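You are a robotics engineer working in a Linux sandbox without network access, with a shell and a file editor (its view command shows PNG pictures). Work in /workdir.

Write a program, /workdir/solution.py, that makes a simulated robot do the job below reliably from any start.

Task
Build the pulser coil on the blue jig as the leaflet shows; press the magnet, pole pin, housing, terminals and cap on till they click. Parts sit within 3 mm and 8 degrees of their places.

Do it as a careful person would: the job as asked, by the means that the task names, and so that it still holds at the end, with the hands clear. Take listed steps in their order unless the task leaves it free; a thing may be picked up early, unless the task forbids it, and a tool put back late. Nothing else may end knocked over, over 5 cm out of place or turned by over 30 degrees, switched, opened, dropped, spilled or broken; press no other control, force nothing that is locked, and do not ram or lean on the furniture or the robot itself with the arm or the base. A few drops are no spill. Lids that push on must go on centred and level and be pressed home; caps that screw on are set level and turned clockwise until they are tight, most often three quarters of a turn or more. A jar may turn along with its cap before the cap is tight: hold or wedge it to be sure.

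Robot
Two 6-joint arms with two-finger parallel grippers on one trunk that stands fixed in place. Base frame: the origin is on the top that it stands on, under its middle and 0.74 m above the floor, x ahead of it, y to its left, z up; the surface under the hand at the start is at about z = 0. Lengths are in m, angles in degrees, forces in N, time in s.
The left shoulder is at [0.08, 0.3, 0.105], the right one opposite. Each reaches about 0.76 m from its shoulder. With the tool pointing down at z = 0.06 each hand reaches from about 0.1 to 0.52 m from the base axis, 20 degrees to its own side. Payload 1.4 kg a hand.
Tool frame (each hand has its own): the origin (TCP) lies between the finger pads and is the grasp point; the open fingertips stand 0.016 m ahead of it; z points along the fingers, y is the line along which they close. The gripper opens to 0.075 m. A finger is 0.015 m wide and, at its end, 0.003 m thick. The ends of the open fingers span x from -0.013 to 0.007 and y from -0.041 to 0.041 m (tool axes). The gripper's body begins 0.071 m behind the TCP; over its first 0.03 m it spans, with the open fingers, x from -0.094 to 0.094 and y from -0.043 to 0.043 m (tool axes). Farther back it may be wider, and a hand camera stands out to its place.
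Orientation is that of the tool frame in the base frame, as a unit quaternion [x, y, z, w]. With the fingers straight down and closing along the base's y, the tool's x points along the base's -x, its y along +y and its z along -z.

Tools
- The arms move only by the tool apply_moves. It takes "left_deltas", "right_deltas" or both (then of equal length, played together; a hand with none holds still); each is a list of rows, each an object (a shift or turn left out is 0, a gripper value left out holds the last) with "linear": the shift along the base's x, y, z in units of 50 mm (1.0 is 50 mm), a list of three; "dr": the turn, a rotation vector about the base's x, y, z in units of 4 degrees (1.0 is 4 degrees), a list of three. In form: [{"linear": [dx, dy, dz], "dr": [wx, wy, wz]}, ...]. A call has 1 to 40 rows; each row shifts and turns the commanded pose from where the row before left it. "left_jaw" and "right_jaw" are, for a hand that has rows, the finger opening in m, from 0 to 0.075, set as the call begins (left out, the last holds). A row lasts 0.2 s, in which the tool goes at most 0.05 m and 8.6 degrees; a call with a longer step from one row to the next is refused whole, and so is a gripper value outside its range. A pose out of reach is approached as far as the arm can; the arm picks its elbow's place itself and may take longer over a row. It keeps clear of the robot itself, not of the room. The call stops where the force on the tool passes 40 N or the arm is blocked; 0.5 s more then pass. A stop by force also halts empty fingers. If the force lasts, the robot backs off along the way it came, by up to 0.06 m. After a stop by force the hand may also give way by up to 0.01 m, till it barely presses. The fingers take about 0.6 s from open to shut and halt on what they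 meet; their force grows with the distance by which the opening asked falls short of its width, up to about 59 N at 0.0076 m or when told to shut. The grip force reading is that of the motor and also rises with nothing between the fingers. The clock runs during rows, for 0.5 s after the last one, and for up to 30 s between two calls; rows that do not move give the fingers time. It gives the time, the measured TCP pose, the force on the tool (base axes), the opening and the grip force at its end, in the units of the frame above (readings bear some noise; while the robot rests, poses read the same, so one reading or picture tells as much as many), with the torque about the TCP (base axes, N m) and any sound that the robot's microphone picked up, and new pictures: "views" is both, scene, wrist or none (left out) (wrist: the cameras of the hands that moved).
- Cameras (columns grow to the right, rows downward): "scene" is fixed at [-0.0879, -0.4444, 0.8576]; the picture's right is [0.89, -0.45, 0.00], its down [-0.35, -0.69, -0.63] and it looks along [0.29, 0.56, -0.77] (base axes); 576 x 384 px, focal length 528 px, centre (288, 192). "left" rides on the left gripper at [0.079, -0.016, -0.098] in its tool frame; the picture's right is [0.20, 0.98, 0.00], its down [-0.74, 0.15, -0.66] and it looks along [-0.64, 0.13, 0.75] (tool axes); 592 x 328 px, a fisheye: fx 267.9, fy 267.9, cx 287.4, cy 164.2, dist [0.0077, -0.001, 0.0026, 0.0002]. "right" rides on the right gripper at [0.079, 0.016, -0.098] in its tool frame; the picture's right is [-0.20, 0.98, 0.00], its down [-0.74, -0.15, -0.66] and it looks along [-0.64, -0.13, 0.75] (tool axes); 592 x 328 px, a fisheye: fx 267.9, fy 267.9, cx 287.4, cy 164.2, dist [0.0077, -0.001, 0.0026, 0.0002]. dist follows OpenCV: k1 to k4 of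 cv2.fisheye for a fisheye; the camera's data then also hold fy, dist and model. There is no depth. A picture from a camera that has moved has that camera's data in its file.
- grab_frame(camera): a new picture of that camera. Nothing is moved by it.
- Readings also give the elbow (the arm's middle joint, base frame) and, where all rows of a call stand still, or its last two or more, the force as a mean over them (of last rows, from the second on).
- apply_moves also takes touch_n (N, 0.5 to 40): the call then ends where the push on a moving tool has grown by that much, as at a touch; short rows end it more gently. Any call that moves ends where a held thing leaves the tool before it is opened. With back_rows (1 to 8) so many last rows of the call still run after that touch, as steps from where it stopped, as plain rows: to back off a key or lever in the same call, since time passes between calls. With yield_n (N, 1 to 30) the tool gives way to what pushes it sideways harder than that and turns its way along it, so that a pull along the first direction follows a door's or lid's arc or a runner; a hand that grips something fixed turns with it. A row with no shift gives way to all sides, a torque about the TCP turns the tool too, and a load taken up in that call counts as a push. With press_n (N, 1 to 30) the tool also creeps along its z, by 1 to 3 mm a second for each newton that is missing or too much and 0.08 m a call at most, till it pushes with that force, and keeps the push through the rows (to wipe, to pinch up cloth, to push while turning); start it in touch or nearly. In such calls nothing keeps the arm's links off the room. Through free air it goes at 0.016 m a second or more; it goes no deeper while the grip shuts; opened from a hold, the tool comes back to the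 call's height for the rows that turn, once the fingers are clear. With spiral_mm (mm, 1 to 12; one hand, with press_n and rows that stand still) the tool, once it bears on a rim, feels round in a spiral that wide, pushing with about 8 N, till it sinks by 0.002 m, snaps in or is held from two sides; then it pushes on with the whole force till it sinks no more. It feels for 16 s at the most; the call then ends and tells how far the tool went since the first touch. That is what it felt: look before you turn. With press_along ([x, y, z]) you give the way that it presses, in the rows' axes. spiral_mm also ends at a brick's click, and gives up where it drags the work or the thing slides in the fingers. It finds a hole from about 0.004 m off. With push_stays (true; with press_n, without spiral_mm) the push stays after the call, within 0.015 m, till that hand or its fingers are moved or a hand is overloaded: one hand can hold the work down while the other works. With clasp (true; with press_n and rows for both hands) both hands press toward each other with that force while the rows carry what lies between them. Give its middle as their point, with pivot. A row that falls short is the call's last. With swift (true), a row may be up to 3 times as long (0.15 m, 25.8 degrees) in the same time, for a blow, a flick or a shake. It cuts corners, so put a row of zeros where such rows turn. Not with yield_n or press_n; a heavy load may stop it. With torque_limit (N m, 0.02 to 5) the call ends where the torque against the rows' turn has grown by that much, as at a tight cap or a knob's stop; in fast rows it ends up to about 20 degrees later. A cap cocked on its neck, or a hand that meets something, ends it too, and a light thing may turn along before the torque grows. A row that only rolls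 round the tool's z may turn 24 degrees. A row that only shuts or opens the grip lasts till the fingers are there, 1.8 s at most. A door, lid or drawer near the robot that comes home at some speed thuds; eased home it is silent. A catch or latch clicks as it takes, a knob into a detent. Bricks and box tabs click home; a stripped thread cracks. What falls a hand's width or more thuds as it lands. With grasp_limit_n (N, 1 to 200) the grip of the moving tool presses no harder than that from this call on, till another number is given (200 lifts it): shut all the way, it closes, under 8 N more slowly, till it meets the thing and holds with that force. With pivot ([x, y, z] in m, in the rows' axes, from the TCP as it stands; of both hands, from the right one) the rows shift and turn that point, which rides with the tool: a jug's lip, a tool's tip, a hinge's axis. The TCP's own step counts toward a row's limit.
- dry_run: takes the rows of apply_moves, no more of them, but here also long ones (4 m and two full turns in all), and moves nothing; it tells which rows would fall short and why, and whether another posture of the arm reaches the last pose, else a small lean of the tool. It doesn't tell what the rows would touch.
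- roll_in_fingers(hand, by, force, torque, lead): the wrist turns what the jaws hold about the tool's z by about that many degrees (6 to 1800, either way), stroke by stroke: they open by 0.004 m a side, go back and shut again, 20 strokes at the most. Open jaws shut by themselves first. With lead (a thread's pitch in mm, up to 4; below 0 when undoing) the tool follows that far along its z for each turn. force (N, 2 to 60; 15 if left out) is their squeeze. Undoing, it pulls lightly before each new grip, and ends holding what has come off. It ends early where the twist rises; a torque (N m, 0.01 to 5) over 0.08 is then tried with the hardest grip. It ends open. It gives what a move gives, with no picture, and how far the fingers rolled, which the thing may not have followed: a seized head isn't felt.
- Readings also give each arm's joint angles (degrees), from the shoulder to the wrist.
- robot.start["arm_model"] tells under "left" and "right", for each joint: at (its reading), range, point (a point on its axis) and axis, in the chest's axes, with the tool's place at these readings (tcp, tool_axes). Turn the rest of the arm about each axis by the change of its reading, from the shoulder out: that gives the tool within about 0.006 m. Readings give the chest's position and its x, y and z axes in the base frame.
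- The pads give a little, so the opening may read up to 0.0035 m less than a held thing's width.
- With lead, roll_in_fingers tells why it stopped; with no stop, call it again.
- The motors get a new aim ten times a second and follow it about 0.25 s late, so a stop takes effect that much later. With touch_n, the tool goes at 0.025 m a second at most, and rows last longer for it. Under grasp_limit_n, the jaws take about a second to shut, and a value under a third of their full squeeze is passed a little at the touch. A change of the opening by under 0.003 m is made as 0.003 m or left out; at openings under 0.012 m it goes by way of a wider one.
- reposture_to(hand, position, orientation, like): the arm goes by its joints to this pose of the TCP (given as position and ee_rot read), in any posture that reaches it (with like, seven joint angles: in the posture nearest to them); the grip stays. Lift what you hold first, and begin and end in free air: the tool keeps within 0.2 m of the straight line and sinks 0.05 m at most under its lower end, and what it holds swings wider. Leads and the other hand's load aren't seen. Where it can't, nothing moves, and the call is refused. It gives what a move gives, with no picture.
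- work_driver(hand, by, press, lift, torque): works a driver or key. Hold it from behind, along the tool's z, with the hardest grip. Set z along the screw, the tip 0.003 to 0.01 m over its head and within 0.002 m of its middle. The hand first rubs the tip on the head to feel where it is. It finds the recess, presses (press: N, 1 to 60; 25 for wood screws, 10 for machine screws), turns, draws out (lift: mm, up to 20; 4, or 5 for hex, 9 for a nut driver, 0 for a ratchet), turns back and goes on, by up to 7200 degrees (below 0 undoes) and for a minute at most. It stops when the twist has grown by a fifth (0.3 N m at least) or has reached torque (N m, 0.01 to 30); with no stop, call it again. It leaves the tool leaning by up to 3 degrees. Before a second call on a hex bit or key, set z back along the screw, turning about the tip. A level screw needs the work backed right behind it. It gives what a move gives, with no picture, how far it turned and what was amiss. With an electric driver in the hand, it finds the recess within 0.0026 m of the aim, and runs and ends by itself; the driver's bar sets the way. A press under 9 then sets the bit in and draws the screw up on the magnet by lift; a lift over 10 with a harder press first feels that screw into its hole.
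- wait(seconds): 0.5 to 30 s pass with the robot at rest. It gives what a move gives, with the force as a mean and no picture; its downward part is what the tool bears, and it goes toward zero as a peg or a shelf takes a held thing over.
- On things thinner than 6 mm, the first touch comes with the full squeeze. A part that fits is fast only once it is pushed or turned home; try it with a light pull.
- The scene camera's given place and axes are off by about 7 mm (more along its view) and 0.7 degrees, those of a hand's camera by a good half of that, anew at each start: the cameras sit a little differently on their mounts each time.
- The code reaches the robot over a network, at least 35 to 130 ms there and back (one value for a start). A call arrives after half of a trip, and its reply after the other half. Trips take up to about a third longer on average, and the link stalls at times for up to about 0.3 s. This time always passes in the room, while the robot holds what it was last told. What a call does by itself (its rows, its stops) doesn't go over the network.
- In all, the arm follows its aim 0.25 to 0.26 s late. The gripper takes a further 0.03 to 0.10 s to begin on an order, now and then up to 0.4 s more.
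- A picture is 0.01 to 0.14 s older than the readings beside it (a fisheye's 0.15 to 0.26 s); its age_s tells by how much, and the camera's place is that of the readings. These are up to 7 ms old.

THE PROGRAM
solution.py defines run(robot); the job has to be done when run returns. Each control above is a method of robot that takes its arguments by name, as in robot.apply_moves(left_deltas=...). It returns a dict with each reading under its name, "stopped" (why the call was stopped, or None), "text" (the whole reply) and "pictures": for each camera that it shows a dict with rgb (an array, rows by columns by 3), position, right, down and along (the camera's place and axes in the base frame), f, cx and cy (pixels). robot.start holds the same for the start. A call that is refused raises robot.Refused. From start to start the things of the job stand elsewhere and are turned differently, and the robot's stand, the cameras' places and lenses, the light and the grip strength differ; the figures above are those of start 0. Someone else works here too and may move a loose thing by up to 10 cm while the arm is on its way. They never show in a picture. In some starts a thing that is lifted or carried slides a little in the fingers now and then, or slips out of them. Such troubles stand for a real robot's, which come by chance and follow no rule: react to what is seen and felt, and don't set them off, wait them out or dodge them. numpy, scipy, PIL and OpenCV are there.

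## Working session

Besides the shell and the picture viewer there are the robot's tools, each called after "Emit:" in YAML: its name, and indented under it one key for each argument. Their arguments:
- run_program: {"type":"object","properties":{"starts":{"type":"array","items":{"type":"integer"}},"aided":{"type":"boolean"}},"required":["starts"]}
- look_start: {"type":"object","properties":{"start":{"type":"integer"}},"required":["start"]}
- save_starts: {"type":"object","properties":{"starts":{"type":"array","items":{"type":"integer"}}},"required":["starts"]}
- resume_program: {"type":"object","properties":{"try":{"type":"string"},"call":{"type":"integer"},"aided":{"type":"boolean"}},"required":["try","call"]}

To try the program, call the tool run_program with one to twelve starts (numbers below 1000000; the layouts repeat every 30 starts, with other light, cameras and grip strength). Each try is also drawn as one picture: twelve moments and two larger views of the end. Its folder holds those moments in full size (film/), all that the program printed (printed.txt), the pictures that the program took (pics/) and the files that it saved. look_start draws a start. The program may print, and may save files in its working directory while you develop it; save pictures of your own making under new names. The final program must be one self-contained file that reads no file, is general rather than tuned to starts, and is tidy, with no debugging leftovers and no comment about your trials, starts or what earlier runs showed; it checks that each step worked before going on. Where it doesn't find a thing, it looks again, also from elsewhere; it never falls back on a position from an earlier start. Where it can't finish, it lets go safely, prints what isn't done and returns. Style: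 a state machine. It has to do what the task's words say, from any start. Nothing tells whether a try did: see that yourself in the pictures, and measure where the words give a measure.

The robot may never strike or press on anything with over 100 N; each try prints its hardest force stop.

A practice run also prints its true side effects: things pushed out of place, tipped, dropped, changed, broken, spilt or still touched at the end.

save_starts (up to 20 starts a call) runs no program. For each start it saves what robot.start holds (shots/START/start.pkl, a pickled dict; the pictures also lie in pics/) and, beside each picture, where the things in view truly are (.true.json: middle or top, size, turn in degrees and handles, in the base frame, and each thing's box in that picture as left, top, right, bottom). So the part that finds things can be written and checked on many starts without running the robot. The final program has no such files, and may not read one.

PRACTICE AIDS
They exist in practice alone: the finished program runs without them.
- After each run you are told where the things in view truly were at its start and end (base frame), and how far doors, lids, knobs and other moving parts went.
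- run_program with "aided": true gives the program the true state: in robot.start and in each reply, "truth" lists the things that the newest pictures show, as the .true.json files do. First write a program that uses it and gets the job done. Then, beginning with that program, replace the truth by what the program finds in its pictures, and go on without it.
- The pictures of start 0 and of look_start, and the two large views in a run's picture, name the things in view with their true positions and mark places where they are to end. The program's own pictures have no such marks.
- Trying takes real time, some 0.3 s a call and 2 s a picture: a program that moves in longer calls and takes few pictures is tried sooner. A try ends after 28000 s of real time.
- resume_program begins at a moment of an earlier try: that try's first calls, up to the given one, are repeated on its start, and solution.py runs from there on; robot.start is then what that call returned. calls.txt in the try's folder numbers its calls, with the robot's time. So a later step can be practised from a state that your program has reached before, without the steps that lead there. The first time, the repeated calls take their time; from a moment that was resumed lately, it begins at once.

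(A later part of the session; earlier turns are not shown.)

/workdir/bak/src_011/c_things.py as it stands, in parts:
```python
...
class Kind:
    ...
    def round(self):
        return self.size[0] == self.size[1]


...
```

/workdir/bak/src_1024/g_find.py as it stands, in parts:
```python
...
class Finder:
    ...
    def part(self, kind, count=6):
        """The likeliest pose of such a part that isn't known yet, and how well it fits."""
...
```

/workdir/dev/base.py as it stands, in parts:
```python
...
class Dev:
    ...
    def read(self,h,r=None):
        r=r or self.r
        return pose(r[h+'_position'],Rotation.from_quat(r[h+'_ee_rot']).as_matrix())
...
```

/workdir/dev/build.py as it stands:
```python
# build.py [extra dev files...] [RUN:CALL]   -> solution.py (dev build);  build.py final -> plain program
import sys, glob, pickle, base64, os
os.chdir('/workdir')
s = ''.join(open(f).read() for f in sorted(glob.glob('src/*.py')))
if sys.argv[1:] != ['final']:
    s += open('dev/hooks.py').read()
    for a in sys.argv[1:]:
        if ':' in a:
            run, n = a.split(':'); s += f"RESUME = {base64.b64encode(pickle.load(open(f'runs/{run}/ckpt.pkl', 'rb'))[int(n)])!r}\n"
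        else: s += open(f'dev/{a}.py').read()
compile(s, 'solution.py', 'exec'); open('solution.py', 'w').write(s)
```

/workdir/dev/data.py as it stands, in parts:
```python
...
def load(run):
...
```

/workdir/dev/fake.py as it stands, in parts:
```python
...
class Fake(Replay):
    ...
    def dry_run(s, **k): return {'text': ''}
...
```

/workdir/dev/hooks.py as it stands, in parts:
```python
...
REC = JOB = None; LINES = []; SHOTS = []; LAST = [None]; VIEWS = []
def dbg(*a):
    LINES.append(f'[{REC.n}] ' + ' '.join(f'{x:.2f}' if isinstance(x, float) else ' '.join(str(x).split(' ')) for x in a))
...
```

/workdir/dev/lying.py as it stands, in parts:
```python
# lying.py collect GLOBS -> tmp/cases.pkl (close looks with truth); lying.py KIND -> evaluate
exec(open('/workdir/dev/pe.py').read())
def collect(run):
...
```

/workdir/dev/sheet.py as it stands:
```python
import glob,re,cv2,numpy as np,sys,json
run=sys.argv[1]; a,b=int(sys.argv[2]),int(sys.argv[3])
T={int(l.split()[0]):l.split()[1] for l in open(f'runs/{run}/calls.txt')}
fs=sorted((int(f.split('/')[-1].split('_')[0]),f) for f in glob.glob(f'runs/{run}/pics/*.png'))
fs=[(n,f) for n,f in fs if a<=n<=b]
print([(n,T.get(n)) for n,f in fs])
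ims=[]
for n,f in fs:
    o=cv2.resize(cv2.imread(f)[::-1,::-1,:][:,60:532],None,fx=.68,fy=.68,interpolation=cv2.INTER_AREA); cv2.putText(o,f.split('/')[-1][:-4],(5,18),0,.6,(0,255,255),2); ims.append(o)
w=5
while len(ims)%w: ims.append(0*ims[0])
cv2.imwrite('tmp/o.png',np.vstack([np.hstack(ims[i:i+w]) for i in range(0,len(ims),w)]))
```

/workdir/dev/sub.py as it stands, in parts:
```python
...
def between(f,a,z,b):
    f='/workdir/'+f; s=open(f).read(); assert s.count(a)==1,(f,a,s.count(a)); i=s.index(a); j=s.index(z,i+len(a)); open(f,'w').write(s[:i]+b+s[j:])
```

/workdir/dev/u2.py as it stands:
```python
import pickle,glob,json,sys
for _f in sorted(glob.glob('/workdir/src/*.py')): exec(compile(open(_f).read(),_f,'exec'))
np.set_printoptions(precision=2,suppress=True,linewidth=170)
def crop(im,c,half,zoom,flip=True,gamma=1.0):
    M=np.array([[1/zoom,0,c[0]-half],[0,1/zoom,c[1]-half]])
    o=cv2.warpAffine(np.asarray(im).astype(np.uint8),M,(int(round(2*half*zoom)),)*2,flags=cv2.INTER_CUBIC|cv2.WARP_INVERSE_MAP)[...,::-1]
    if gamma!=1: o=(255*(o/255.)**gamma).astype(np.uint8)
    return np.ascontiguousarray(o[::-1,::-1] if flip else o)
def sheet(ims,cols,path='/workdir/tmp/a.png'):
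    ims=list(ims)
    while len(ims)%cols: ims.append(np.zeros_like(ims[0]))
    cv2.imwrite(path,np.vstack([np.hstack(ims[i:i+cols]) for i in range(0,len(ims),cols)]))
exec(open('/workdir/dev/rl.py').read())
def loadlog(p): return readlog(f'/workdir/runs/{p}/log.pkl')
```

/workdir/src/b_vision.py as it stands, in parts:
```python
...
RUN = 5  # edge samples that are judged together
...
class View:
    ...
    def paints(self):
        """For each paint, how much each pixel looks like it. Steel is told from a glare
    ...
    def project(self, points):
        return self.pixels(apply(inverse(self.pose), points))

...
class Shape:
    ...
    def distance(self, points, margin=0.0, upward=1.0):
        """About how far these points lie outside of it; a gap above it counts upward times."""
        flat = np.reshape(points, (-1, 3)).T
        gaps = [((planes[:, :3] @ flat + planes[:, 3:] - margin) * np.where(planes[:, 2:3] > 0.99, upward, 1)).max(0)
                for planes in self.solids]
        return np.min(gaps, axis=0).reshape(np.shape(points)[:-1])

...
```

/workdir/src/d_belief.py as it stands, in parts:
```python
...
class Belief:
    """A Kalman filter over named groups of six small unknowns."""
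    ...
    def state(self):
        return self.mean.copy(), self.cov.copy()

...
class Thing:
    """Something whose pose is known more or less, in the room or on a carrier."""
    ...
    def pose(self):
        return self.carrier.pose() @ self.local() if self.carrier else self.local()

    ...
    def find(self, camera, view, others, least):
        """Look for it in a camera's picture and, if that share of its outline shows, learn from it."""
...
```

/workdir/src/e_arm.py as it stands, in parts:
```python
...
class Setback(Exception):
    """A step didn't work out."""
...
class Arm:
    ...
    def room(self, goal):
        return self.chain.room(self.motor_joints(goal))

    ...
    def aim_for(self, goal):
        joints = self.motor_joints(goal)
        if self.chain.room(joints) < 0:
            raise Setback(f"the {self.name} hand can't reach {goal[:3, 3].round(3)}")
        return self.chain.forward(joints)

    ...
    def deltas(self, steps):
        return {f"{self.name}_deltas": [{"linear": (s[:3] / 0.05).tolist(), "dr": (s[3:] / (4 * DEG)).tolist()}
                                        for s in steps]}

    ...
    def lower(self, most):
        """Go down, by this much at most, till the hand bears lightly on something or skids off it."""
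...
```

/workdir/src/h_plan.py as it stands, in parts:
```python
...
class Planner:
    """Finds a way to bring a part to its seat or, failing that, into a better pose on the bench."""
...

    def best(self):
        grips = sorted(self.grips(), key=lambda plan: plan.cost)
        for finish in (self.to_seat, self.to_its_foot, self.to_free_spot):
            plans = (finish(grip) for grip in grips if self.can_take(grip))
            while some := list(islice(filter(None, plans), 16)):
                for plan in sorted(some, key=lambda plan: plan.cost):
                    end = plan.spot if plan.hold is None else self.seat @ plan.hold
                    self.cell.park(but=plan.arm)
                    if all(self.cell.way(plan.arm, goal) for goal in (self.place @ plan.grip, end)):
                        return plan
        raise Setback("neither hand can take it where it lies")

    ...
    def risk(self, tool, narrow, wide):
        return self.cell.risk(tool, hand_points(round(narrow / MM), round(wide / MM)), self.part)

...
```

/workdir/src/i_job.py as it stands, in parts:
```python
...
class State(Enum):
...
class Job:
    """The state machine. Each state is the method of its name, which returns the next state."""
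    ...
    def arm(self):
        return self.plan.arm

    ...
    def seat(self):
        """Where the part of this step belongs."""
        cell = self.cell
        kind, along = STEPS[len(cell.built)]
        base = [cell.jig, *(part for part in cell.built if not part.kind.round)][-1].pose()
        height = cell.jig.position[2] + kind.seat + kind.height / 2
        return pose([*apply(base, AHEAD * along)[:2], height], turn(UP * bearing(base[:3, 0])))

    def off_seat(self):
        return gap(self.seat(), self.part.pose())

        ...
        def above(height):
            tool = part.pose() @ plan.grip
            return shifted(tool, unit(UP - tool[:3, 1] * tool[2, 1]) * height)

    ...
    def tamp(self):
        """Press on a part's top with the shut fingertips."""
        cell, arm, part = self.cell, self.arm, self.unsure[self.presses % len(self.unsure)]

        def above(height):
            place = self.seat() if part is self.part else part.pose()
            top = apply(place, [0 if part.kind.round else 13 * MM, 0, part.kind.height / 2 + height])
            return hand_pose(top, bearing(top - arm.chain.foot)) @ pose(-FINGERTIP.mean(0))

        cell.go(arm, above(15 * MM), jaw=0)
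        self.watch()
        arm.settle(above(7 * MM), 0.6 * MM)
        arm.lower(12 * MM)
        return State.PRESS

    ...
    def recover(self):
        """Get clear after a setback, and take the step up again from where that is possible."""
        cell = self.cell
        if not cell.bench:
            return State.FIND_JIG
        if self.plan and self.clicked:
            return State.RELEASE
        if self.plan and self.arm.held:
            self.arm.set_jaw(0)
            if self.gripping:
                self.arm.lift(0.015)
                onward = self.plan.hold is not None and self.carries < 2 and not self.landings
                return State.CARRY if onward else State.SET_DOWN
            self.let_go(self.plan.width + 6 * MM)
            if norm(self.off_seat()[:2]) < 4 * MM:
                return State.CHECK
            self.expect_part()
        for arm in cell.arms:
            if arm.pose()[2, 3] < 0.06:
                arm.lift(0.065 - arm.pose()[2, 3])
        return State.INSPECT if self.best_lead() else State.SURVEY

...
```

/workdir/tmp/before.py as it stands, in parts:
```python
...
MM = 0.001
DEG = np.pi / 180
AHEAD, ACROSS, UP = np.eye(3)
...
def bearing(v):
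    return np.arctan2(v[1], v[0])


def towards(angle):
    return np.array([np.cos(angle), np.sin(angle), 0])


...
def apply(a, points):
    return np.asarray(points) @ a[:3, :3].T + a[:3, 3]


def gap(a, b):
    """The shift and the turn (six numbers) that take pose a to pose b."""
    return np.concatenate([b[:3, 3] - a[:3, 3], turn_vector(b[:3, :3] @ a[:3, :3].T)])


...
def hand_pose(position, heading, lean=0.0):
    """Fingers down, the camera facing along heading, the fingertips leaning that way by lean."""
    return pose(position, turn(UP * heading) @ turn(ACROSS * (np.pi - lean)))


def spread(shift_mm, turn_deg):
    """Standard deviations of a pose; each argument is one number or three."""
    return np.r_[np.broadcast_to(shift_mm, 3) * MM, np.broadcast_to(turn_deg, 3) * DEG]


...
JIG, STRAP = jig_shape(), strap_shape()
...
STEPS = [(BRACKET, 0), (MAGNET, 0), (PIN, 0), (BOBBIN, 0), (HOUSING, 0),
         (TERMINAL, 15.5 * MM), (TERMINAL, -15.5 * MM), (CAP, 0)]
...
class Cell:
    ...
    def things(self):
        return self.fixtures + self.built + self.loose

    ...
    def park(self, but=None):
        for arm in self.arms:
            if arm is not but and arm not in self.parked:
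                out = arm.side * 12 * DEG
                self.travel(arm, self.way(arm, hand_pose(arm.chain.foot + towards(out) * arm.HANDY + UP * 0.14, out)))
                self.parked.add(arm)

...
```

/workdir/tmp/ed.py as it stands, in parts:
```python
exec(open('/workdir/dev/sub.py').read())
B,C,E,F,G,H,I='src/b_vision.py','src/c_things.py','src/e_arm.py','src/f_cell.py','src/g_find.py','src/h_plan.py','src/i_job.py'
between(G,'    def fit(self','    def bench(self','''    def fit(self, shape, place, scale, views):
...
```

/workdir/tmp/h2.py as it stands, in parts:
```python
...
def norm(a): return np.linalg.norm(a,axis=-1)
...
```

```bash
cd /workdir && dev/q 037_start338 88 150 "jig|dry_run" | head -30; cat > dev/where <<'EOF'
#!/usr/bin/env python3
# dev/where RUN name : the true path of a thing, relative to the jig
exec(open('/workdir/dev/data.py').read()); V,J=load(sys.argv[1]); last=[]
for v in V:
    for t in v.truth:
        if sys.argv[2] in t['name'] and not any(norm(c-t['centre'])<.002 and abs(a-t['tilt'])<4 for c,a in last[-2:]):
            print(v.n,v.state[:4],((t['centre']-J[:3,3]*[1,1,0])*1e3).round().astype(int).tolist(),'t',t['tilt'],'y',round(t['yaw']),end='; '); last.append((t['centre'],t['tilt']))
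print()
EOF
chmod +x dev/where; dev/where 037_start338 bracket; dev/where 037_start348 magnet;  dev/where 037_start348 bracket | cut -c1-400; dev/where 037_start340 housing; dev/zoom 037_start338 bracket 96,98,100,104,108 && cp tmp/o.png tmp/o1.png; dev/zoom 037_start348 bracket 178,180,182,186,190,195,200,210 && cp tmp/o.png tmp/o2.png; python3 -c "
import cv2,numpy as np
a,b=cv2.imread('tmp/o1.png'),cv2.imread('tmp/o2.png'); w=max(a.shape[1],b.shape[1])
cv2.imwrite('tmp/o.png',np.vstack([np.pad(x,((0,0),(0,w-x.shape[1]),(0,0))) for x in (a,b)]))"; dev/q 037_start348 172 215 "jig|dry_run"
```

```text
[90] grip 28.00 44.6 
[90] == CARRY bracket
[92] @@ drop bracket from [101.1 -45 57.3]
[93] !!! setback dropped
[93] == RECOVER bracket
[96] == INSPECT bracket
[102] lead bobbin -0.10 [36 -42 11] t90 h0
[102] lead pole pin 0.01 [45 -48 5] t100 h-75 -0.11 [39 -15 5] t100 h84
[102] == INSPECT bracket
[102] !!! setback it isn't in sight
[102] == RECOVER bracket
[102] == SURVEY bracket
[142] boards 2 rig [122 310 227 710]
[142] lead cap 0.49 [-159 -46 6] t0
[142] lead terminal 0.36 [-75 -80 12] t0
[142] lead terminal 0.32 [-103 -135 22] t0
[142] lead bracket 0.09 [52 -34 6] t180 h9
[142] lead housing 0.39 [-96 -22 15] t0
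[142] lead bobbin 0.18 [69 -134 7] t0
[142] lead magnet 0.20 [-156 79 5] t0
[142] lead pole pin 0.04 [150 133 12] t0
[142] == INSPECT bracket
5 CALI [129, -50, 6] t 0 y -93; 99 INSP [54, -33, 6] t 180 y -79; 
5 CALI [74, -40, 5] t 0 y 30; 180 CHEC [26, -10, 21] t 0 y 38; 265 INSP [26, -10, 21] t 4 y 38; 
5 CALI [-152, 146, 11] t 10 y 153; 99 INSP [-155, 140, 6] t 0 y 148; 125 CARR [0, -3, 40] t 1 y 90; 129 CARR [1, -1, 35] t 1 y 90; 142 CHEC [0, 0, 22] t 0 y 90; 201 INSP [-5, -1, 54] t 7 y 49; 204 INSP [-1, -4, 54] t 7 y 98; 207 INSP [-4, 1, 54] t 7 y 18; 212 SURV [-1, -297, 123] t 3 y 28; 232 SURV [-180, -75, 94] t 2 y 110; 235 SURV [-75, -60, 84] t 12 y 89; 238 SURV [20, -63, 79] t 19 y 77; 241 
5 CALI [59, -79, 20] t 11 y 134; 713 CHEC [8, -19, 51] t 47 y 85; 722 CHEC [5, -19, 51] t 47 y 82; 725 INSP [3, -20, 51] t 49 y 81; 875 SURV [13, -18, 50] t 51 y 83; 939 INSP [10, -21, 50] t 52 y 73; 1071 SURV [81, -23, 22] t 158 y 68; 1074 SURV [130, -26, 15] t 90 y 77; 1156 INSP [-85, 30, 15] t 90 y 46; 1190 INSP [-111, -56, 15] t 0 y -25; 1216 CARR [-2, -2, 83] t 0 y 89; 1220 CARR [0, -1, 68] t 0 y 90; 1227 INSE [-1, 1, 43] t 0 y 90; 1238 CHEC [0, 0, 38] t 0 y 90; 
[173] grip 12.40 37.2 
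[173] == CARRY magnet
[175] @@ drop magnet from [24.9 -10.9 55.9]
[176] !!! setback dropped
[176] == RECOVER magnet
[179] == CHECK magnet
[180] bracket ok 0.57 at [-0.4 -0.4 21.7] t0.0 true [0 0 22] 0
[180] magnet ok 0.61 at [-1.2 -1.7 27.2] t1.0 true [26 -10 21] 0
[180] == TAMP magnet
[183] bracket ok 0.60 at [-0.4 -0.2 21.7] t0.1 true [0 0 22] 0
[193] lowered off [-0.8 -1.5 -0.5] F4.5
[193] == PRESS magnet
[194] push 10 off [-0.8 -1.5 -0.5] F10.
[195] push 17 off [-0.8 -1.5 -0.5] F15.
[196] ## stopped in row 5 (right hand): the force on the tool passed its limit at 40 N (the readings are from after the stop); the commanded pose is now the measured one 
[196] !!! setback the right arm was stopped
[196] == RECOVER magnet
[198] == INSPECT magnet
[207] lead bobbin -0.10 [26 -3 27] t90 h22
[207] lead pole pin -0.09 [44 0 5] t100 h22
[207] == INSPECT magnet
[207] !!! setback it isn't in sight
[207] == RECOVER magnet
[207] == SURVEY magnet
```

View /workdir/tmp/o.png

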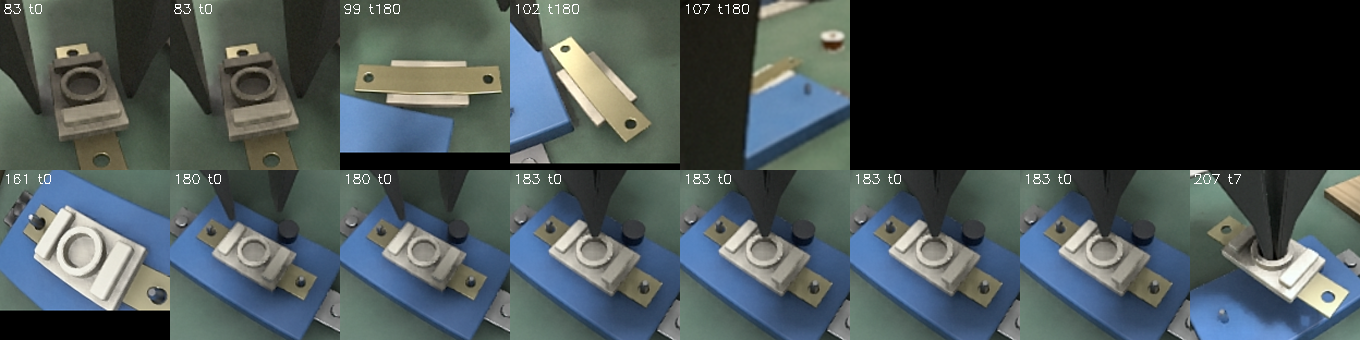

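```bash
cd /workdir && dev/c 037_start348 181 198; dev/q 037_start338 142 160 "jig|dry_run" | tail -12; dev/q 037_start334 358 440 "jig|dry_run"; dev/where 037_start334 terminal
```

```text
181 r dry_r rows 6 lin [ -2.   -8.5 -24.9] rot [0.2 0.1 4.7]  | every row is in reach
182 r apply rows 3 lin [ -2.2  -1.5 -24.8] rot [0.2 0.2 4.7] 0.0 | [285.6 -36.6  67.4] [0.1, 0.8, 0.2] [49 26  0 85 67 90  4] 0.0 
183 r grab_   | 
184 r apply rows 3 lin [ 0.5 -0.5 -7.7] rot [ 0.2 -0.   0.4]  | [287.1 -36.9  60.8] [0.4, -0.3, -0.6] [49 26  0 87 66 90  4] 0.0 
185 r apply rows 2 lin [-0.6 -0.3 -2.4] rot [-0.1  0.   0. ]  | [284.8 -38.5  56. ] [-1.2, -1.5, -0.8] [49 26  0 88 65 90  4] 0.0 
186 r apply rows 2 lin [1.3 0.9 1.4] rot [ 0.2 -0.1 -0.1]  | [286.5 -37.2  58.4] [-0.5, -1.0, -0.5] [49 26  0 87 65 90  4] 0.0 
187 r apply rows 2 lin [-0.  -0.1 -0.5] rot [ 0.  0. -0.]  | [286.3 -36.2  58.4] [1.5, -0.2, 0.2] [49 26  0 87 65 90  4] 0.0 
188 r apply rows 2 lin [ 0.1 -0.9 -0.5] rot [-0.1  0.  -0.1]  | [287.  -36.8  58.1] [0.3, -0.3, 0.5] [49 26  0 87 65 90  4] 0.0 
189 r apply rows 2 lin [-0.4 -0.4 -0.3] rot [-0.1  0.  -0. ]  | [287.1 -37.3  57.3] [0.2, -0.2, -0.4] [49 26  0 88 65 90  4] 0.0 
190 r apply rows 3 lin [ 0.  0. -6.] rot [0. 0. 0.]  | [286.7 -37.8  52.3] [-1.0, -0.9, 0.1] [49 26  0 89 64 90  4] 0.0 
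191 r apply rows 3 lin [ 0.  0. -5.] rot [0. 0. 0.]  | [287.6 -37.3  47.9] [0.3, 0.3, 0.5] [49 26  0 89 62 90  3] 0.0 
192 r apply rows 3 lin [ 0.   0.  -4.4] rot [0. 0. 0.]  | [287.7 -37.   46.2] [0.2, 0.0, 2.0] [49 26  0 90 62 90  3] 0.0 
193 r apply rows 2 lin [ 0.  0. -2.] rot [0. 0. 0.]  | [287.2 -36.7  46.3] [1.9, 1.7, 4.5] [49 26  0 90 62 90  4] 0.0 
194 r apply rows 5 lin [ -1.1  -0.  -12.3] rot [-0.9  0.8  0.1]  | [287.6 -36.9  45. ] [0.3, 0.3, 10.0] [49 26  0 90 62 90  3] 0.0 
195 r apply rows 5 lin [ -1.3  -2.2 -14. ] rot [-1.1  0.7  0. ]  | [286.8 -36.   44.5] [0.1, 0.9, 15.0] [49 27  0 90 62 90  4] 0.0 
196 r apply rows 5 lin [ -1.7  -1.8 -11.9] rot [-0.8  0.8  0. ]  | [286.5 -36.5  44.3] [-0.1, -0.2, -0.2] [49 27  0 90 62 90  4] 0.0 stopped in row 5 (right hand): the force on the tool passed its limit at 40 N (the readings are from after the stop); the commanded pose is now the measured one
197 r repos   | [286.1 -37.2  62.7] [-0.6, -0.2, -1.1] [49 26  0 86 67 90  3] 0.0 
198 r apply rows 1 lin [0.1 0.  0. ] rot [-0. -0. -0.]  | [286.6 -37.9  63.9] [-1.4, -1.4, -1.2] [49 26  0 86 67 90  3] 0.0 
[142] lead terminal 0.32 [-103 -135 22] t0
[142] lead bracket 0.09 [52 -34 6] t180 h9
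[142] lead housing 0.39 [-96 -22 15] t0
[142] lead bobbin 0.18 [69 -134 7] t0
[142] lead magnet 0.20 [-156 79 5] t0
[142] lead pole pin 0.04 [150 133 12] t0
[142] == INSPECT bracket
[151] lead pole pin 0.05 [44 -50 5] t100 h-79 0.00 [41 -27 5] t100 h95
[151] == INSPECT bracket
[151] !!! setback it isn't in sight
[151] == RECOVER bracket
[152] == SURVEY bracket
[358] grip 9.60 41.0 
[358] == CARRY terminal
[360] @@ drop terminal from [9.8 13.5 91.2]
[361] !!! setback dropped
[361] == RECOVER terminal
[364] == CHECK terminal
[365] bracket ok 0.62 at [0.3 0.1 21.6] t0.2 true [0 0 22] 0
[365] housing ok 0.72 at [0.5 0 37.7] t0.2 true [0 0 38] 0
[365] terminal NO 0.30 at [0.2 15.5 58.5] t0.0 true [-33 60 6] 91
[368] terminal ok 0.33 at [-2.2 16.3 56.7] t2.8 true [-33 60 6] 91
[368] == TAMP terminal
[371] bracket ok 0.72 at [0.1 0.2 21.6] t0.2 true [0 0 22] 0
[371] housing ok 0.74 at [0.3 0.3 37.7] t0.3 true [0 0 38] 0
[376] lowered off [-2.3 0.7 -1.8] F0.2
[376] == PRESS terminal
[377] push 10 off [-2.3 0.7 -1.8] F5.6
[378] push 17 off [-2.3 0.7 -1.8] F10.6
[379] push 23 off [-2.3 0.7 -1.8] F18.9
[380] push 29 off [-2.3 0.7 -1.8] F24.6
[381] push 1 off [-2.3 0.7 -1.8] F-0.2
[381] == RELEASE terminal
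[383] == CHECK terminal
[384] bracket ok 0.73 at [0.1 0.2 21.6] t0.2 true [0 0 22] 0
[384] housing ok 0.71 at [0.3 0.2 37.7] t0.4 true [0 0 38] 0
[384] terminal NO 0.26 at [0 15.8 58.5] t0.0 true [-33 60 6] 91
[387] terminal ok 0.34 at [-2.8 15.9 56.4] t2.1 true [-33 60 6] 91
[387] == TAMP terminal
[390] bracket ok 0.71 at [0.1 0.2 21.6] t0.2 true [0 0 22] 0
[390] housing ok 0.72 at [0.3 0.3 37.7] t0.5 true [0 0 38] 0
[397] lowered off [-2.8 0.2 -2.2] F-0.5
[397] == PRESS terminal
[398] push 10 off [-2.8 0.2 -2.2] F4.2
[399] push 17 off [-2.8 0.2 -2.2] F10.4
[400] push 23 off [-2.8 0.2 -2.2] F17.1
[401] push 29 off [-2.8 0.2 -2.2] F21.9
[402] push 1 off [-2.8 0.2 -2.2] F0.
[402] == RELEASE terminal
[404] == CHECK terminal
[405] bracket ok 0.73 at [0.1 0.2 21.6] t0.1 true [0 0 22] 0
[405] housing ok 0.74 at [0.2 0.3 37.8] t0.5 true [0 0 38] 0
[405] terminal NO 0.23 at [-0 15.8 58.5] t0.0 true [-33 60 6] 91
[408] terminal ok 0.33 at [-1.7 17.3 57.5] t0.5 true [-33 60 6] 91
[408] == GRASP terminal
[410] plan right at [286 -24.5 58.5] t180 lean 0 heading -269 21 cost 2.81 risk 1.22 spot [203 -7.9 25.2] 0
[413] bracket ok 0.74 at [0.1 0.3 21.6] t0.1 true [0 0 22] 0
[413] housing ok 0.71 at [0.3 0.4 37.8] t0.5 true [0 0 38] 0
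[413] terminal ok 0.34 at [-9.5 19.9 58.5] t180.0 true [-33 60 6] 91
[419] terminal NO 0.29 at [-9.5 19.9 58.5] t180.0 true [-33 60 6] 91
[422] !!! setback the fingers don't get hold of it
[422] == RECOVER terminal
[422] == INSPECT terminal
[431] lead terminal 0.27 [-34 60 5] t90 h-156
[431] == INSPECT terminal
5 CALI [66, -9, 13] t 0 y 94; 5 CALI [99, -221, 13] t 0 y 8; 365 CHEC [-33, 60, 6] t 91 y -67; 488 CARR [-4, 17, 79] t 1 y 113; 492 CARR [-4, 17, 66] t 1 y 113; 504 CHEC [-33, 60, 6] t 91 y -67; 504 CHEC [0, 16, 59] t 0 y 112; 
```

```bash
cd /workdir && for f in $(grep -l "left the\|no longer\|slipped" runs/0[123]*/dbg.txt | grep -v "03[67]_"); do awk -v f=${f:5:12} '/== /{st=$3" "$4; n0=$1} /left the|no longer|slipped/{print f, st, n0, $1, substr($0,index($0,"row"),7)}' $f; done | column -c 200; dev/q 037_start334 431 470 "jig|dry_run|bracket|housing"; grep "plan" runs/037_start334/dbg.txt | tail -13 | cut -c1-150; python3 dev/sheet.py 037_start334 431 460
```

```text
[431] lead terminal 0.27 [-34 60 5] t90 h-156
[431] == INSPECT terminal
[442] lead terminal 0.22 [-36 61 5] t90 h-155
[442] == GRASP terminal
[444] plan left at [250.6 20.9 5.3] t90 lean 30 heading -155 16 cost 15.01 risk 5.24 seat heading -59
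[447] bracket ok 0.68 at [0.8 1 21.5] t0.1 true [0 0 22] 0
[447] housing ok 0.81 at [0.8 1 37.8] t0.6 true [0 0 38] 0
[447] terminal ok 0.55 at [-33.5 62.2 5.3] t90.1 true [-33 60 6] 91
[453] terminal ok 0.58 at [-33.5 62.2 5.3] t90.0 true [-33 60 6] 91
[453] !!! setback the fingers don't get down beside it
[453] == RECOVER terminal
[454] == INSPECT terminal
[466] lead terminal 0.25 [99 -221 12] t0
[466] == GRASP terminal
[468] plan right at [385 -261.1 12.5] t0 lean 0 heading -15 21 cost 2.21 risk 0.08 seat heading -269
[516]   plan right at [251.   21.1   5.3] tilt 90 lean -36 heading 24 w 11 16 cost 14.79 risk 4.69 seat heading -60
[534]   plan left at [251.1  21.3   5.3] tilt 90 lean 36 heading -155 w 11 16 cost 16.19 risk 4.81 seat heading 16
[556]   plan right at [251.3  21.3   5.3] tilt 90 lean -36 heading 24 w 11 16 cost 16.38 risk 4.23 seat heading -59
[579]   plan left at [250.9  21.2   5.3] tilt 90 lean 30 heading -154 w 11 16 cost 18.15 risk 4.65 seat heading 16
[602]   plan right at [251.6  20.7   5.3] tilt 90 lean -36 heading 24 w 11 16 cost 19.43 risk 5.26 seat heading -58
[625]   plan left at [251.9  21.2   5.3] tilt 90 lean 36 heading -156 w 11 16 cost 20.17 risk 5.07 seat heading 16
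[648]   plan right at [251.3  21.    5.3] tilt 90 lean -36 heading 26 w 11 16 cost 20.30 risk 4.40 seat heading -59
[671]   plan left at [251.3  21.3   5.3] tilt 90 lean 30 heading -156 w 11 16 cost 21.84 risk 4.65 seat heading 16
[734]   plan right at [251.5  21.    5.3] tilt 90 lean -36 heading 25 w 11 16 cost 22.47 risk 4.52 seat heading -59
[757]   plan left at [251.2  20.8   5.3] tilt 90 lean 36 heading -156 w 11 16 cost 24.23 risk 3.82 seat heading 16
[779]   plan right at [251.7  21.2   5.3] tilt 90 lean -36 heading 26 w 11 16 cost 24.71 risk 4.79 seat heading -59
[802]   plan left at [251.3  21.    5.3] tilt 90 lean 30 heading -155 w 11 16 cost 25.89 risk 5.04 seat heading 16
[825]   plan right at [252.3  21.1   5.3] tilt 90 lean -30 heading 24 w 11 16 cost 26.58 risk 5.38 seat heading -73
[(431, '566.2'), (447, '591.0'), (450, '594.6'), (455, '599.8')]bash: column: command not found
```

```bash
cd /workdir && grep -h "## apply" runs/0[23]*/dbg.txt | sed -E 's/^\[[0-9]+\] +//; s/[0-9.]+/N/g; s/(left|right) hand/H/' | cut -c1-130 | sort | uniq -c | sort -rn | head -12; dev/c 037_start334 447 454; dev/c 037_start334 519 526; python3 - <<'EOF'
exec(open('/workdir/dev/data.py').read())
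V,J=load('037_start334'); o=[]
for n in (431,447,453,519,526,544):
    v=[v for v in V if v.n<=n][-1]; o.append(crop(v.rgb,v.project(J[:3,3]*[1,1,0]+[-.033,.06,.006]),65,2,gamma=.7))
sheet(o,6)
EOF
```

```text
    454 ## apply_moves  heard: snap
     19 ## apply_moves  heard: pop
      6 ## apply_moves  H out of reach, approached as far as the arm can: row N (row N: joint N at its end (N is at the shoulder); short b
      4 ## apply_moves stopped in row N (H): the held thing left the tool; the commanded pose is now the measured one stopped in row N (ri
      4 ## apply_moves stopped in row N (H): the held thing left the tool; the commanded pose is now the measured one stopped in row N (le
      2 ## apply_moves stopped in row N (H): the force on the tool passed its limit at N N (the readings are from after the stop); the com
      2 ## apply_moves stopped in row N (H): the arm was blocked (arm near the robot's body); the commanded pose is now the measured one s
      2 ## apply_moves  heard: thud
      1 ## apply_moves stopped in row N (H): the arm was blocked; the commanded pose is now the measured one stopped in row N (left hand):
      1 ## apply_moves stopped in row N (H): the arm was blocked; the commanded pose is now the measured one heard: snap | stopped in row 
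447 l grab_   | 
448 l apply rows 4 lin [-2.3 -0.8 -7. ] rot [ 0.5 -0.5 -1.2] 0.0155 | [238.1   7.1  32.6] [0.2, 1.1, 2.7] [ 79  24   0 108  53 119 -76] 0.0154 
449 l apply rows 2 lin [ 0.1  0.8 -1.3] rot [ 0.1 -0.1 -0.2]  | [238.    7.2  32.5] [0.2, 0.7, 1.8] [ 79  24   0 108  53 119 -76] 0.0154 
450 l apply rows 2 lin [ 0.2  0.8 -1.2] rot [ 0.1 -0.  -0.1]  | [238.1   7.1  32.5] [-0.1, -0.3, 1.3] [ 79  24   0 108  53 119 -76] 0.0154 
451 l apply rows 2 lin [ 0.1  0.9 -1.3] rot [ 0.1 -0.  -0.1]  | [239.1   7.9  32.5] [-0.6, -0.5, 3.9] [ 79  23   0 108  53 120 -76] 0.0154 
452 l apply rows 4 lin [ -0.8   0.4 -13. ] rot [-0.2  0.8  0.6]  | [239.1   7.9  31.4] [-4.1, -0.4, 7.9] [ 79  24   0 109  52 121 -76] 0.0151 
453 l grab_   | 
454 l apply rows 9 lin [ 1.5 -2.7 51.6] rot [ 0.1 -2.3 -0.8]  | [238.4   8.4  60.8] [1.0, 0.2, -0.7] [ 79  21   0 106  58 120 -76] 0.0154 
519 r grab_   | 
520 r apply rows 4 lin [ 2.1  0.1 -6.4] rot [0.6 0.1 0.1] 0.0155 | [243.8  25.1  39.4] [0.1, 0.5, -0.1] [ 66   7   0 121  22 112  42] 0.0156 
521 r apply rows 2 lin [-0.  -1.5 -3. ] rot [-0.1  0.1 -0. ]  | [243.1  23.4  35.8] [-0.5, 1.3, 1.8] [ 66   7   0 122  21 112  42] 0.0156 
522 r apply rows 3 lin [  0.6  -0.2 -11.2] rot [-0.1  0.2 -0. ]  | [243.   23.5  35.1] [-6.1, -2.9, 9.7] [ 66   7   0 122  21 112  42] 0.0156 
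523 r grab_   | 
524 r apply rows 9 lin [-1.7  1.3 49.2] rot [ 0.1 -0.5  0.2]  | [243.2  22.3  68.7] [-0.9, -1.2, -0.5] [ 66   4   0 117  30 112  42] 0.0156 
525 r dry_r rows 23 lin [  47.5 -375.2   72.6] rot [ -3.8  33.5 -37.1]  | every row is in reach
526 r apply rows 20 lin [  47.5 -368.    72.6] rot [ -3.8  33.5 -37.1]  | [ 290.6 -343.7  145.7] [-1.6, 0.2, -1.1] [-13   0   0  99  79  89   5] 0.0156 
```

View /workdir/tmp/a.png

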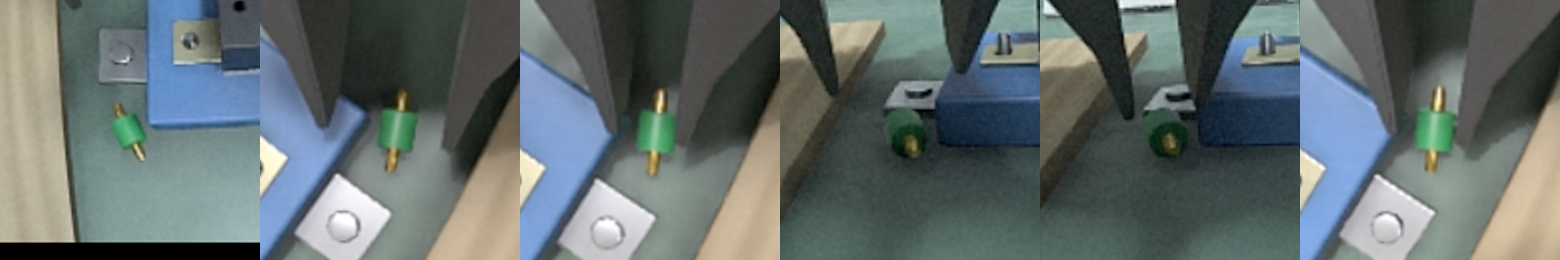

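```bash
cd /workdir && for f in $(grep -l "left the tool" runs/0[123]*/dbg.txt); do awk -v f=${f:5:12} '/== /{st=$3" "$4; n0=$1} /left the tool/{print f, st, n0, $1, substr($0,index($0,"row"),7)}' $f; done
```

```text
010_start36/ INSERT magnet [0] [40] row 5 (
015_start6/d GRASP terminal [1213] [1230] row 1 (
015_start6/d SET_DOWN terminal [1375] [1376] row 28 
018_start66/ CARRY housing [274] [275] row 12 
018_start75/ GRASP pole [277] [302] row 5 (
019_start115 CARRY cap [668] [670] row 5 (
020_start110 GRASP housing [607] [627] row 5 (
023_start145 CARRY cap [492] [494] row 6 (
023_start167 SET_DOWN pole [269] [271] row 4 (
028_start199 CARRY bracket [88] [90] row 8 (
030_start204 CARRY cap [443] [445] row 7 (
032_start253 CARRY bobbin [248] [250] row 14 
034_start251 CARRY terminal [359] [361] row 6 (
037_start331 CARRY magnet [209] [211] row 6 (
```

```bash
cd /workdir && cat src/d_belief.py | sed -n 58,110p; cat > tmp/k1.py <<'EOF'
exec(open('/workdir/dev/pe.py').read())
def one(run):
    V,J=load(run); out=[]; names=[k.name for k,_ in STEPS]
    C=[v for i,v in enumerate(V) if v.state=='CHECK' and V[i-1].state!='CHECK' and (i+1==len(V) or V[i+1].state=='INSPECT')]
    if [v.kind for v in C]!=names: return out
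    for i,v in enumerate(C):
        for j in (i,i+1):
            if j==8: continue
            b=Belief(); cam=Thing(b,v.pose,spread(.3,.05)); things=[Thing(Belief(),J,spread(0,0),JIG)]
            for k,a in STEPS[:j+1]:
                things.append(Thing(b,J@pose([a,0,k.seat+k.height/2]),spread(1.5,(3,3,.01 if k.round else 2)),k.shape,kind=k))
            p=things[-1]; m=p.find(cam,v,things,0.1)
            pts=apply(p.pose(),k.shape.corners*(0.5 if k.round else 0.4))
            pa=np.percentile(cv2.remap(v.paints[k.paint],np.float32(v.project(pts))[None],None,cv2.INTER_LINEAR),70)/255
            out.append((j,j==i,m.merit if m else 0,pa))
    return out
with Pool(2) as P: R=np.array(sum(P.map(one,[x.split('/')[-1] for x in sorted(glob.glob('/workdir/runs/03[0234]_*')+glob.glob('/workdir/runs/028_*'))],1),[]))
np.set_printoptions(precision=2)
for j in range(8):
    for t in (1,0):
        r=R[(R[:,0]==j)&(R[:,1]==t)]
        if len(r): print(STEPS[j][0].name,'there' if t else 'EMPTY',len(r),'fit',np.percentile(r[:,2],[0,10,50,90,100]),'paint',np.percentile(r[:,3],[0,10,50,90,100]))
EOF
python3 tmp/k1.py
```

```text
class Thing:
    """Something whose pose is known more or less, in the room or on a carrier."""

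    def __init__(self, belief, place, scale, shape=None, carrier=None, kind=None):
        self.belief, self.shape, self.kind = belief, shape, kind
        self.put(place, scale, carrier)

    def put(self, place, scale, carrier=None):
        self.place, self.carrier = place, carrier
        self.belief.reset(self, scale)

    @property
    def keys(self):
        return [self] + (self.carrier.keys if self.carrier else [])

    def local(self):
        return shifted(self.place, self.belief[self])

    def pose(self):
        return self.carrier.pose() @ self.local() if self.carrier else self.local()

    @property
    def position(self):
        return self.pose()[:3, 3]

    def distance(self, points, *options):
        return self.shape.distance(apply(inverse(self.pose()), points), *options)

    def find(self, camera, view, others, least):
        """Look for it in a camera's picture and, if that share of its outline shows, learn from it."""
        def where():
            return inverse(camera.pose()) @ self.pose()

        expected = where()
        rates = self.belief.rates(where, camera.keys + self.keys)
        ray, size = expected[:3, 3], np.ptp(self.shape.points, axis=(0, 1)).max()
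        blur = norm(ray) / view.focal[0] * 0.15
        depth = (2.5 if size > 0.04 else 14) * blur / size  # a small thing's size and tilt in a picture are deceptive
        noise = block_diag(np.eye(3) * blur ** 2 + np.outer(ray, ray) * depth ** 2, np.eye(3) * (1.6 * depth) ** 2)
        before = rates @ self.belief.cov @ rates.T + noise
        ways = np.linalg.cholesky(before).T
        back, line = inverse(camera.pose()), np.linspace(camera.position, self.position, 20)
        blockers = [(other.shape, back @ other.pose(),
                     0.6 * MM if other.carrier and other.carrier is camera.carrier else -0.3 * MM)
                    for other in others if other is not self and other.distance(line).min() < 0.7 * size]
        found = match(view, self.shape, expected, ways, blockers + view.blockers)
        if not found or found.score < least or found.surprise > 60:
            return None
        after = ways.T @ np.linalg.solve(found.certainty + np.eye(6), ways)
        self.belief.correct(rates, before, after, gap(expected, found.place))
        return found


bracket there 45 fit [0.44 0.48 0.57 0.64 0.69] paint [0.   0.   0.23 0.95 0.98]
magnet there 45 fit [0.48 0.56 0.64 0.69 0.72] paint [0.99 0.99 1.   1.   1.  ]
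magnet EMPTY 45 fit [0.42 0.47 0.61 0.75 0.85] paint [0.   0.   0.7  0.92 0.99]
pole pin there 45 fit [0.34 0.43 0.49 0.55 0.78] paint [0.34 0.39 0.57 0.75 0.91]
pole pin EMPTY 45 fit [0.23 0.28 0.32 0.38 0.39] paint [0.   0.46 0.64 0.74 0.78]
bobbin there 45 fit [0.41 0.55 0.63 0.68 0.71] paint [0.   0.53 0.96 0.99 0.99]
bobbin EMPTY 45 fit [0.23 0.27 0.31 0.41 0.56] paint [0.   0.44 0.79 0.99 1.  ]
housing there 45 fit [0.65 0.67 0.74 0.79 0.84] paint [0.99 0.99 1.   1.   1.  ]
housing EMPTY 45 fit [0.24 0.31 0.38 0.44 0.49] paint [0.   0.   0.02 0.51 0.82]
terminal there 45 fit [0.48 0.52 0.61 0.67 0.72] paint [0.05 0.91 0.99 1.   1.  ]
terminal EMPTY 45 fit [0.11 0.15 0.21 0.25 0.27] paint [0. 0. 0. 0. 0.]
terminal there 45 fit [0.48 0.51 0.59 0.72 0.79] paint [0.89 0.98 0.99 1.   1.  ]
terminal EMPTY 45 fit [0.11 0.13 0.21 0.34 0.41] paint [0.   0.   0.   0.01 0.02]
cap there 45 fit [0.56 0.65 0.74 0.79 0.83] paint [0.87 1.   1.   1.   1.  ]
cap EMPTY 45 fit [0.23 0.25 0.31 0.41 0.47] paint [0.   0.   0.   0.   0.01]
```

```bash
cd /workdir && cat dev/ck.py dev/sub.py; python3 - <<'EOF'
def sub(p,a,b):
    p='/workdir/src/'+p; s=open(p).read(); assert s.count(a)==1,(p,a,s.count(a)); open(p,'w').write(s.replace(a,b))
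sub('i_job.py','''            if norm(self.off_seat()[:2]) < 4 * MM:
                return State.CHECK''','''            if self.landings and norm(self.off_seat()[:2]) < 4 * MM:
                return State.CHECK''')
sub('i_job.py','''        arm.lower(12 * MM)
        return State.PRESS''','''        if not arm.lower(12 * MM) or gap(above(0), arm.pose())[2] < -2.8 * MM:
            raise Setback("the fingertips don't feel its top")
        return State.PRESS''')
sub('h_plan.py','''    def best(self):
        grips = sorted(self.grips(), key=lambda plan: plan.cost)
        for finish in (self.to_seat, self.to_its_foot, self.to_free_spot):''','''    def best(self):
        """Where a grip has failed, every other try takes the easiest one, just to get the part out of there."""
        grips = sorted(self.grips(), key=lambda plan: plan.cost)
        tries = sum(self.part.distance(tool[:3, 3]) < 12 * MM for tool in self.failed)
        for finish in (self.to_seat, self.to_its_foot, self.to_free_spot)[::(-1) ** tries]:''')
EOF
grep -A12 "== TAMP" runs/0[23]*/dbg.txt | grep -c lowered; cat > tmp/p1.py <<'EOF'
exec(open('/workdir/dev/ck.py').read())
EOF
python3 -c "
import pickle; print(sorted(pickle.load(open('runs/037_start334/ckpt.pkl','rb')))[-45:-30])"
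```

```text
# exec this; load(run, call) -> Job from a checkpoint (offline)
exec(open('/workdir/dev/u2.py').read()); exec(open('/workdir/dev/hooks.py').read())
np.set_printoptions(precision=2,suppress=True,linewidth=170)
def load(run,n):
    st,job,_=_U(io.BytesIO(zlib.decompress(pickle.load(open(f'/workdir/runs/{run}/ckpt.pkl','rb'))[n]))).load()
    for a in job.cell.arms: a.fingers.shape=a.finger_shape()
    return job
def replay(run,n):
    """Job at checkpoint n with its robot replaying the log from there."""
    global REC,JOB
    import os; os.chdir('/workdir/tmp')
    r=Replay(f'/workdir/runs/{run}/log.pkl'); r.i=n; REC=Recorder(r); REC.n=n; JOB=load(run,n); return JOB
def sub(f,a,b):
    f='/workdir/'+f; s=open(f).read(); assert s.count(a)==1,(f,a,s.count(a)); open(f,'w').write(s.replace(a,b))
def between(f,a,z,b):
    f='/workdir/'+f; s=open(f).read(); assert s.count(a)==1,(f,a,s.count(a)); i=s.index(a); j=s.index(z,i+len(a)); open(f,'w').write(s[:i]+b+s[j:])
53
[485, 492, 498, 501, 503, 504, 512, 523, 524, 532, 542, 543, 552, 565, 566]
```

```bash
cd /workdir && python3 - <<'EOF'
exec(open('dev/sub.py').read())
between('src/h_plan.py','        """Where a grip has failed','            plans = (finish','''        """If a grip on a lying part has failed, the next one is the easiest, just to get it out of there."""
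        grips = sorted(self.grips(), key=lambda plan: plan.cost)
        tries = sum(self.part.distance(tool[:3, 3]) < 12 * MM for tool in self.failed)
        for finish in (self.to_seat, self.to_its_foot, self.to_free_spot)[::-1 if self.quarters and tries % 2 else 1]:
''')
exec(open('/workdir/dev/ck.py').read())
import re
out=[]
for f in sorted(glob.glob('runs/0[23]*/dbg.txt')):
    if f<'runs/022': continue
    s=open(f).read()
    M=re.findall(r'\[(\d+)\] == TAMP (\w+).*?\[(\d+)\] +lowered',s,re.S)
    if not M: continue
    L=loadlog(f.split('/')[1])
    for a,k,b in M:
        b=int(b); h='left' if 'left_deltas' in L[b][1] else 'right'; i=b
        while all(abs(x)<1e-9 for x in L[i][1][h+'_deltas'][0]['linear'][:2]): i-=1
        out.append(f"{f[14:17]}{k[:3]} {(L[b][2][h+'_position'][2]-L[i][2][h+'_position'][2])*1e3+7:.1f}")
print(*out,sep='; ')
j=load('037_start334',512); j.cell.park=lambda but=None:0; j.cell.way=lambda a,g:1
for n in range(4):
    P=Planner(j.cell,j.part,j.seat(),j.failed,n); p=P.best(); t=P.place@p.grip; j.failed.append(t)
    print(p.arm.name,'lean',np.arcsin(t[2,0])/DEG,'w',p.width,p.opening,'risk',P.risk(t,p.width,p.opening),p.grip[:3,3]*1e3,p.spot is not None)
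EOF
```

```text
132mag 0.9; 132ter 1.7; 140mag 0.8; 194mag 0.2; 181hou -7.1; 181hou -7.0; 181hou -4.0; 181hou 2.3; 181hou -3.5; 181hou 0.8; 181hou -3.3; 181hou 2.2; 181hou -4.5; 181hou 2.2; 181hou -3.9; 181hou 0.7; 181hou -3.5; 181hou 1.8; 181hou -5.8; 181hou 1.8; 181hou -3.7; 181hou 3.1; 207ter 2.2; 240mag 2.2; 260mag 1.2; 256mag 1.5; 334ter -9.7; 334ter -5.5; 340ter -8.1; 348mag -4.0
right lean -35.99999999999996 w 0.011 0.0155 risk 4.691778508221367 [  0.   -11.74  11.52] False
left lean -1.8931863422374368e-18 w 0.0034 0.0134 risk 1.1744609549574179 [  0.   -11.05  13.2 ] True
right lean -35.99999999999996 w 0.011 0.0155 risk 4.691778508221367 [  0.   -11.74  11.52] False
right lean 1.8931863422374368e-18 w 0.0034 0.0134 risk 1.7946742106348204 [  0.   -14.05 -13.2 ] True
```

```bash
cd /workdir && sed -i 's/gap(above(0), arm.pose())\[2\] < -2.8 \* MM/gap(above(0), arm.pose())[2] < -2 * MM/' src/i_job.py; python3 - <<'EOF'
exec(open('/workdir/dev/ck.py').read())
j=load('037_start352',257); a=j.cell.arms[1]; print(a.chain.foot,(a.chain.limits/DEG).tolist())
for r in (.08,.09,.1,.11,.12,.14,.16):
    print(r,[ (roll,[l for l in range(-40,41,10) if all(a.room(hand_pose(a.chain.foot+towards(-80*DEG)*r+UP*z,(-80+roll)*DEG,l*DEG))>3*DEG for z in (.017,.052))]) for roll in (0,45,90)])
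EOF
grep -n "left hand would" runs/037_start352/dbg.txt | head -5 | cut -c1-200; dev/c 037_start352 252 256; dev/c 037_start352 292 298 | cut -c1-200
```

```text
[0.06 0.3  0.  ] [[-148.0, 173.0], [-88.0, 118.00000000000001], [2.0, 175.0], [-88.0, 88.0], [2.0, 178.0], [-118.00000000000001, 118.00000000000001]]
0.08 [(0, [-40, -30, -20, -10, 0, 10, 20, 30]), (45, [-40, -30, -20, -10, 0, 10, 20, 30]), (90, [-40, -30, -20, -10, 0, 10, 20])]
0.09 [(0, [-40, -30, -20, -10, 0, 10, 20, 30]), (45, [-40, -30, -20, -10, 0, 10, 20, 30, 40]), (90, [-40, -30, -20, -10, 0, 10, 20])]
0.1 [(0, [-40, -30, -20, -10, 0, 10, 20, 30]), (45, [-40, -30, -20, -10, 0, 10, 20, 30, 40]), (90, [-40, -30, -20, -10, 0, 10, 20])]
0.11 [(0, [-40, -30, -20, -10, 0, 10, 20, 30]), (45, [-40, -30, -20, -10, 0, 10, 20, 30, 40]), (90, [-40, -30, -20, -10, 0, 10, 20])]
0.12 [(0, [-40, -30, -20, -10, 0, 10, 20, 30, 40]), (45, [-40, -30, -20, -10, 0, 10, 20, 30, 40]), (90, [-40, -30, -20, -10, 0, 10, 20])]
0.14 [(0, [-40, -30, -20, -10, 0, 10, 20, 30, 40]), (45, [-40, -30, -20, -10, 0, 10, 20, 30, 40]), (90, [-40, -30, -20, -10, 0, 10, 20, 30])]
0.16 [(0, [-40, -30, -20, -10, 0, 10, 20, 30, 40]), (45, [-40, -30, -20, -10, 0, 10, 20, 30, 40]), (90, [-40, -30, -20, -10, 0, 10, 20, 30])]
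230:[369]     ## dry_run  left hand would fall short: row 21, 22, 23, 26 (row 21: the arm would meet the robot's body; short by 0.012 m and 2.0 de
231:[370]     ## dry_run  left hand would fall short: row 21, 22, 23, 24, 27 (row 21: the arm would meet the robot's body; short by 0.009 m and 2.
232:[371]     ## dry_run  left hand would fall short: row 22, 23, 24, 25, 28 (row 22: the arm would meet the robot's body; short by 0.011 m and 2.
233:[372]     ## dry_run  left hand would fall short: row 20, 21, 22, 23, 26 (row 20: the arm would meet the robot's body; short by 0.01 m and 3.0
234:[373]     ## dry_run  left hand would fall short: row 21, 22, 23, 24, 27 (row 21: the arm would meet the robot's body; short by 0.014 m and 3.
252 r dry_r rows 28 lin [ 143.1 -549.9   84.7] rot [  -7.7    7.6 -147.9]  | every row is in reach
253 r apply rows 34 lin [ 143.1 -542.7   84.8] rot [  -7.6    7.7 -147.9]  | [ 295.  -347.7  139.7] [1.7, 0.0, 1.0] [-12   1   0 100  77  89   1] 0.075 
254 l dry_r rows 20 lin [-159.6 -169.7  -81.9] rot [ -2.6  -8.9 -39.4]  | every row is in reach
255 l apply rows 17 lin [-159.2 -162.5  -82. ] rot [ -2.6  -9.  -39.4] 0.075 | [138.7 182.9  61.4] [0.7, 0.2, 0.2] [ 52 -33   0 142  59  93  27] 0.075 
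256 l grab_   | 
292 l dry_r rows 8 lin [-88.7   9.1   9.2] rot [ 4.5 11.3 -4.4]  | every row is in reach
293 l apply rows 5 lin [-88.4  16.5   9.2] rot [ 4.6 11.3 -4.4] 0.075 | [213.9 218.2 116.1] [0.3, 0.5, 0.3] [ 27 -23   0 124  67  90   7] 0.075 
294 l grab_   | 
295 l dry_r rows 8 lin [-40.1 -11.6 -12.9] rot [ 9.3 17.9 -9.2]  | every row is in reach
296 l apply rows 5 lin [-39.8  -4.3 -12.9] rot [ 9.3 17.8 -9.2] 0.075 | [171.8 214.7 101.6] [-0.6, 0.0, 0.0] [ 35 -11   0 122  77  89   6] 0.075 
297 l grab_   | 
298 l dry_r rows 15 lin [127.4 122.4  37. ] rot [ -2.1 -11.7  44. ]  | every row is in reach
```

```bash
cd /workdir && cat > dev/x.py <<'EOF'

def _x(self):
    cell = self.cell; cell.park()
    for arm in cell.arms[::-1]:
        for p in ((75, 203), (79, 221), (105, 195), (60, 170), (125, 240))[:5 if arm.name == 'left' else 3]:
            p = np.r_[p, 0] * MM; out = []
            for roll in (-90, -60, -30, 0, 30, 60, 90):
                ok = []
                for lean in (-36, -20, 0, 20, 36):
                    goals = [hand_pose(p + UP * z, bearing(p - arm.chain.foot) + roll * DEG, lean * DEG) @ pose(-UP * 8 * MM) for z in (0.07, 0.008)]
                    if min(map(arm.room, goals)) < 3 * DEG: continue
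                    aims = [arm.aim] + [arm.aim_for(g) for g in goals]
                    t = REC.robot.dry_run(**arm.deltas([gap(a, b) for a, b in zip(aims, aims[1:])]))['text']
                    if 'every row' in t: ok.append(lean)
                out.append(f'{roll}:{ok}')
            print(arm.name, p[:2] * 1e3, *out)
    return State.END
Job.find_jig = _x
EOF
python3 dev/build.py x
```

```text
(no output)
```

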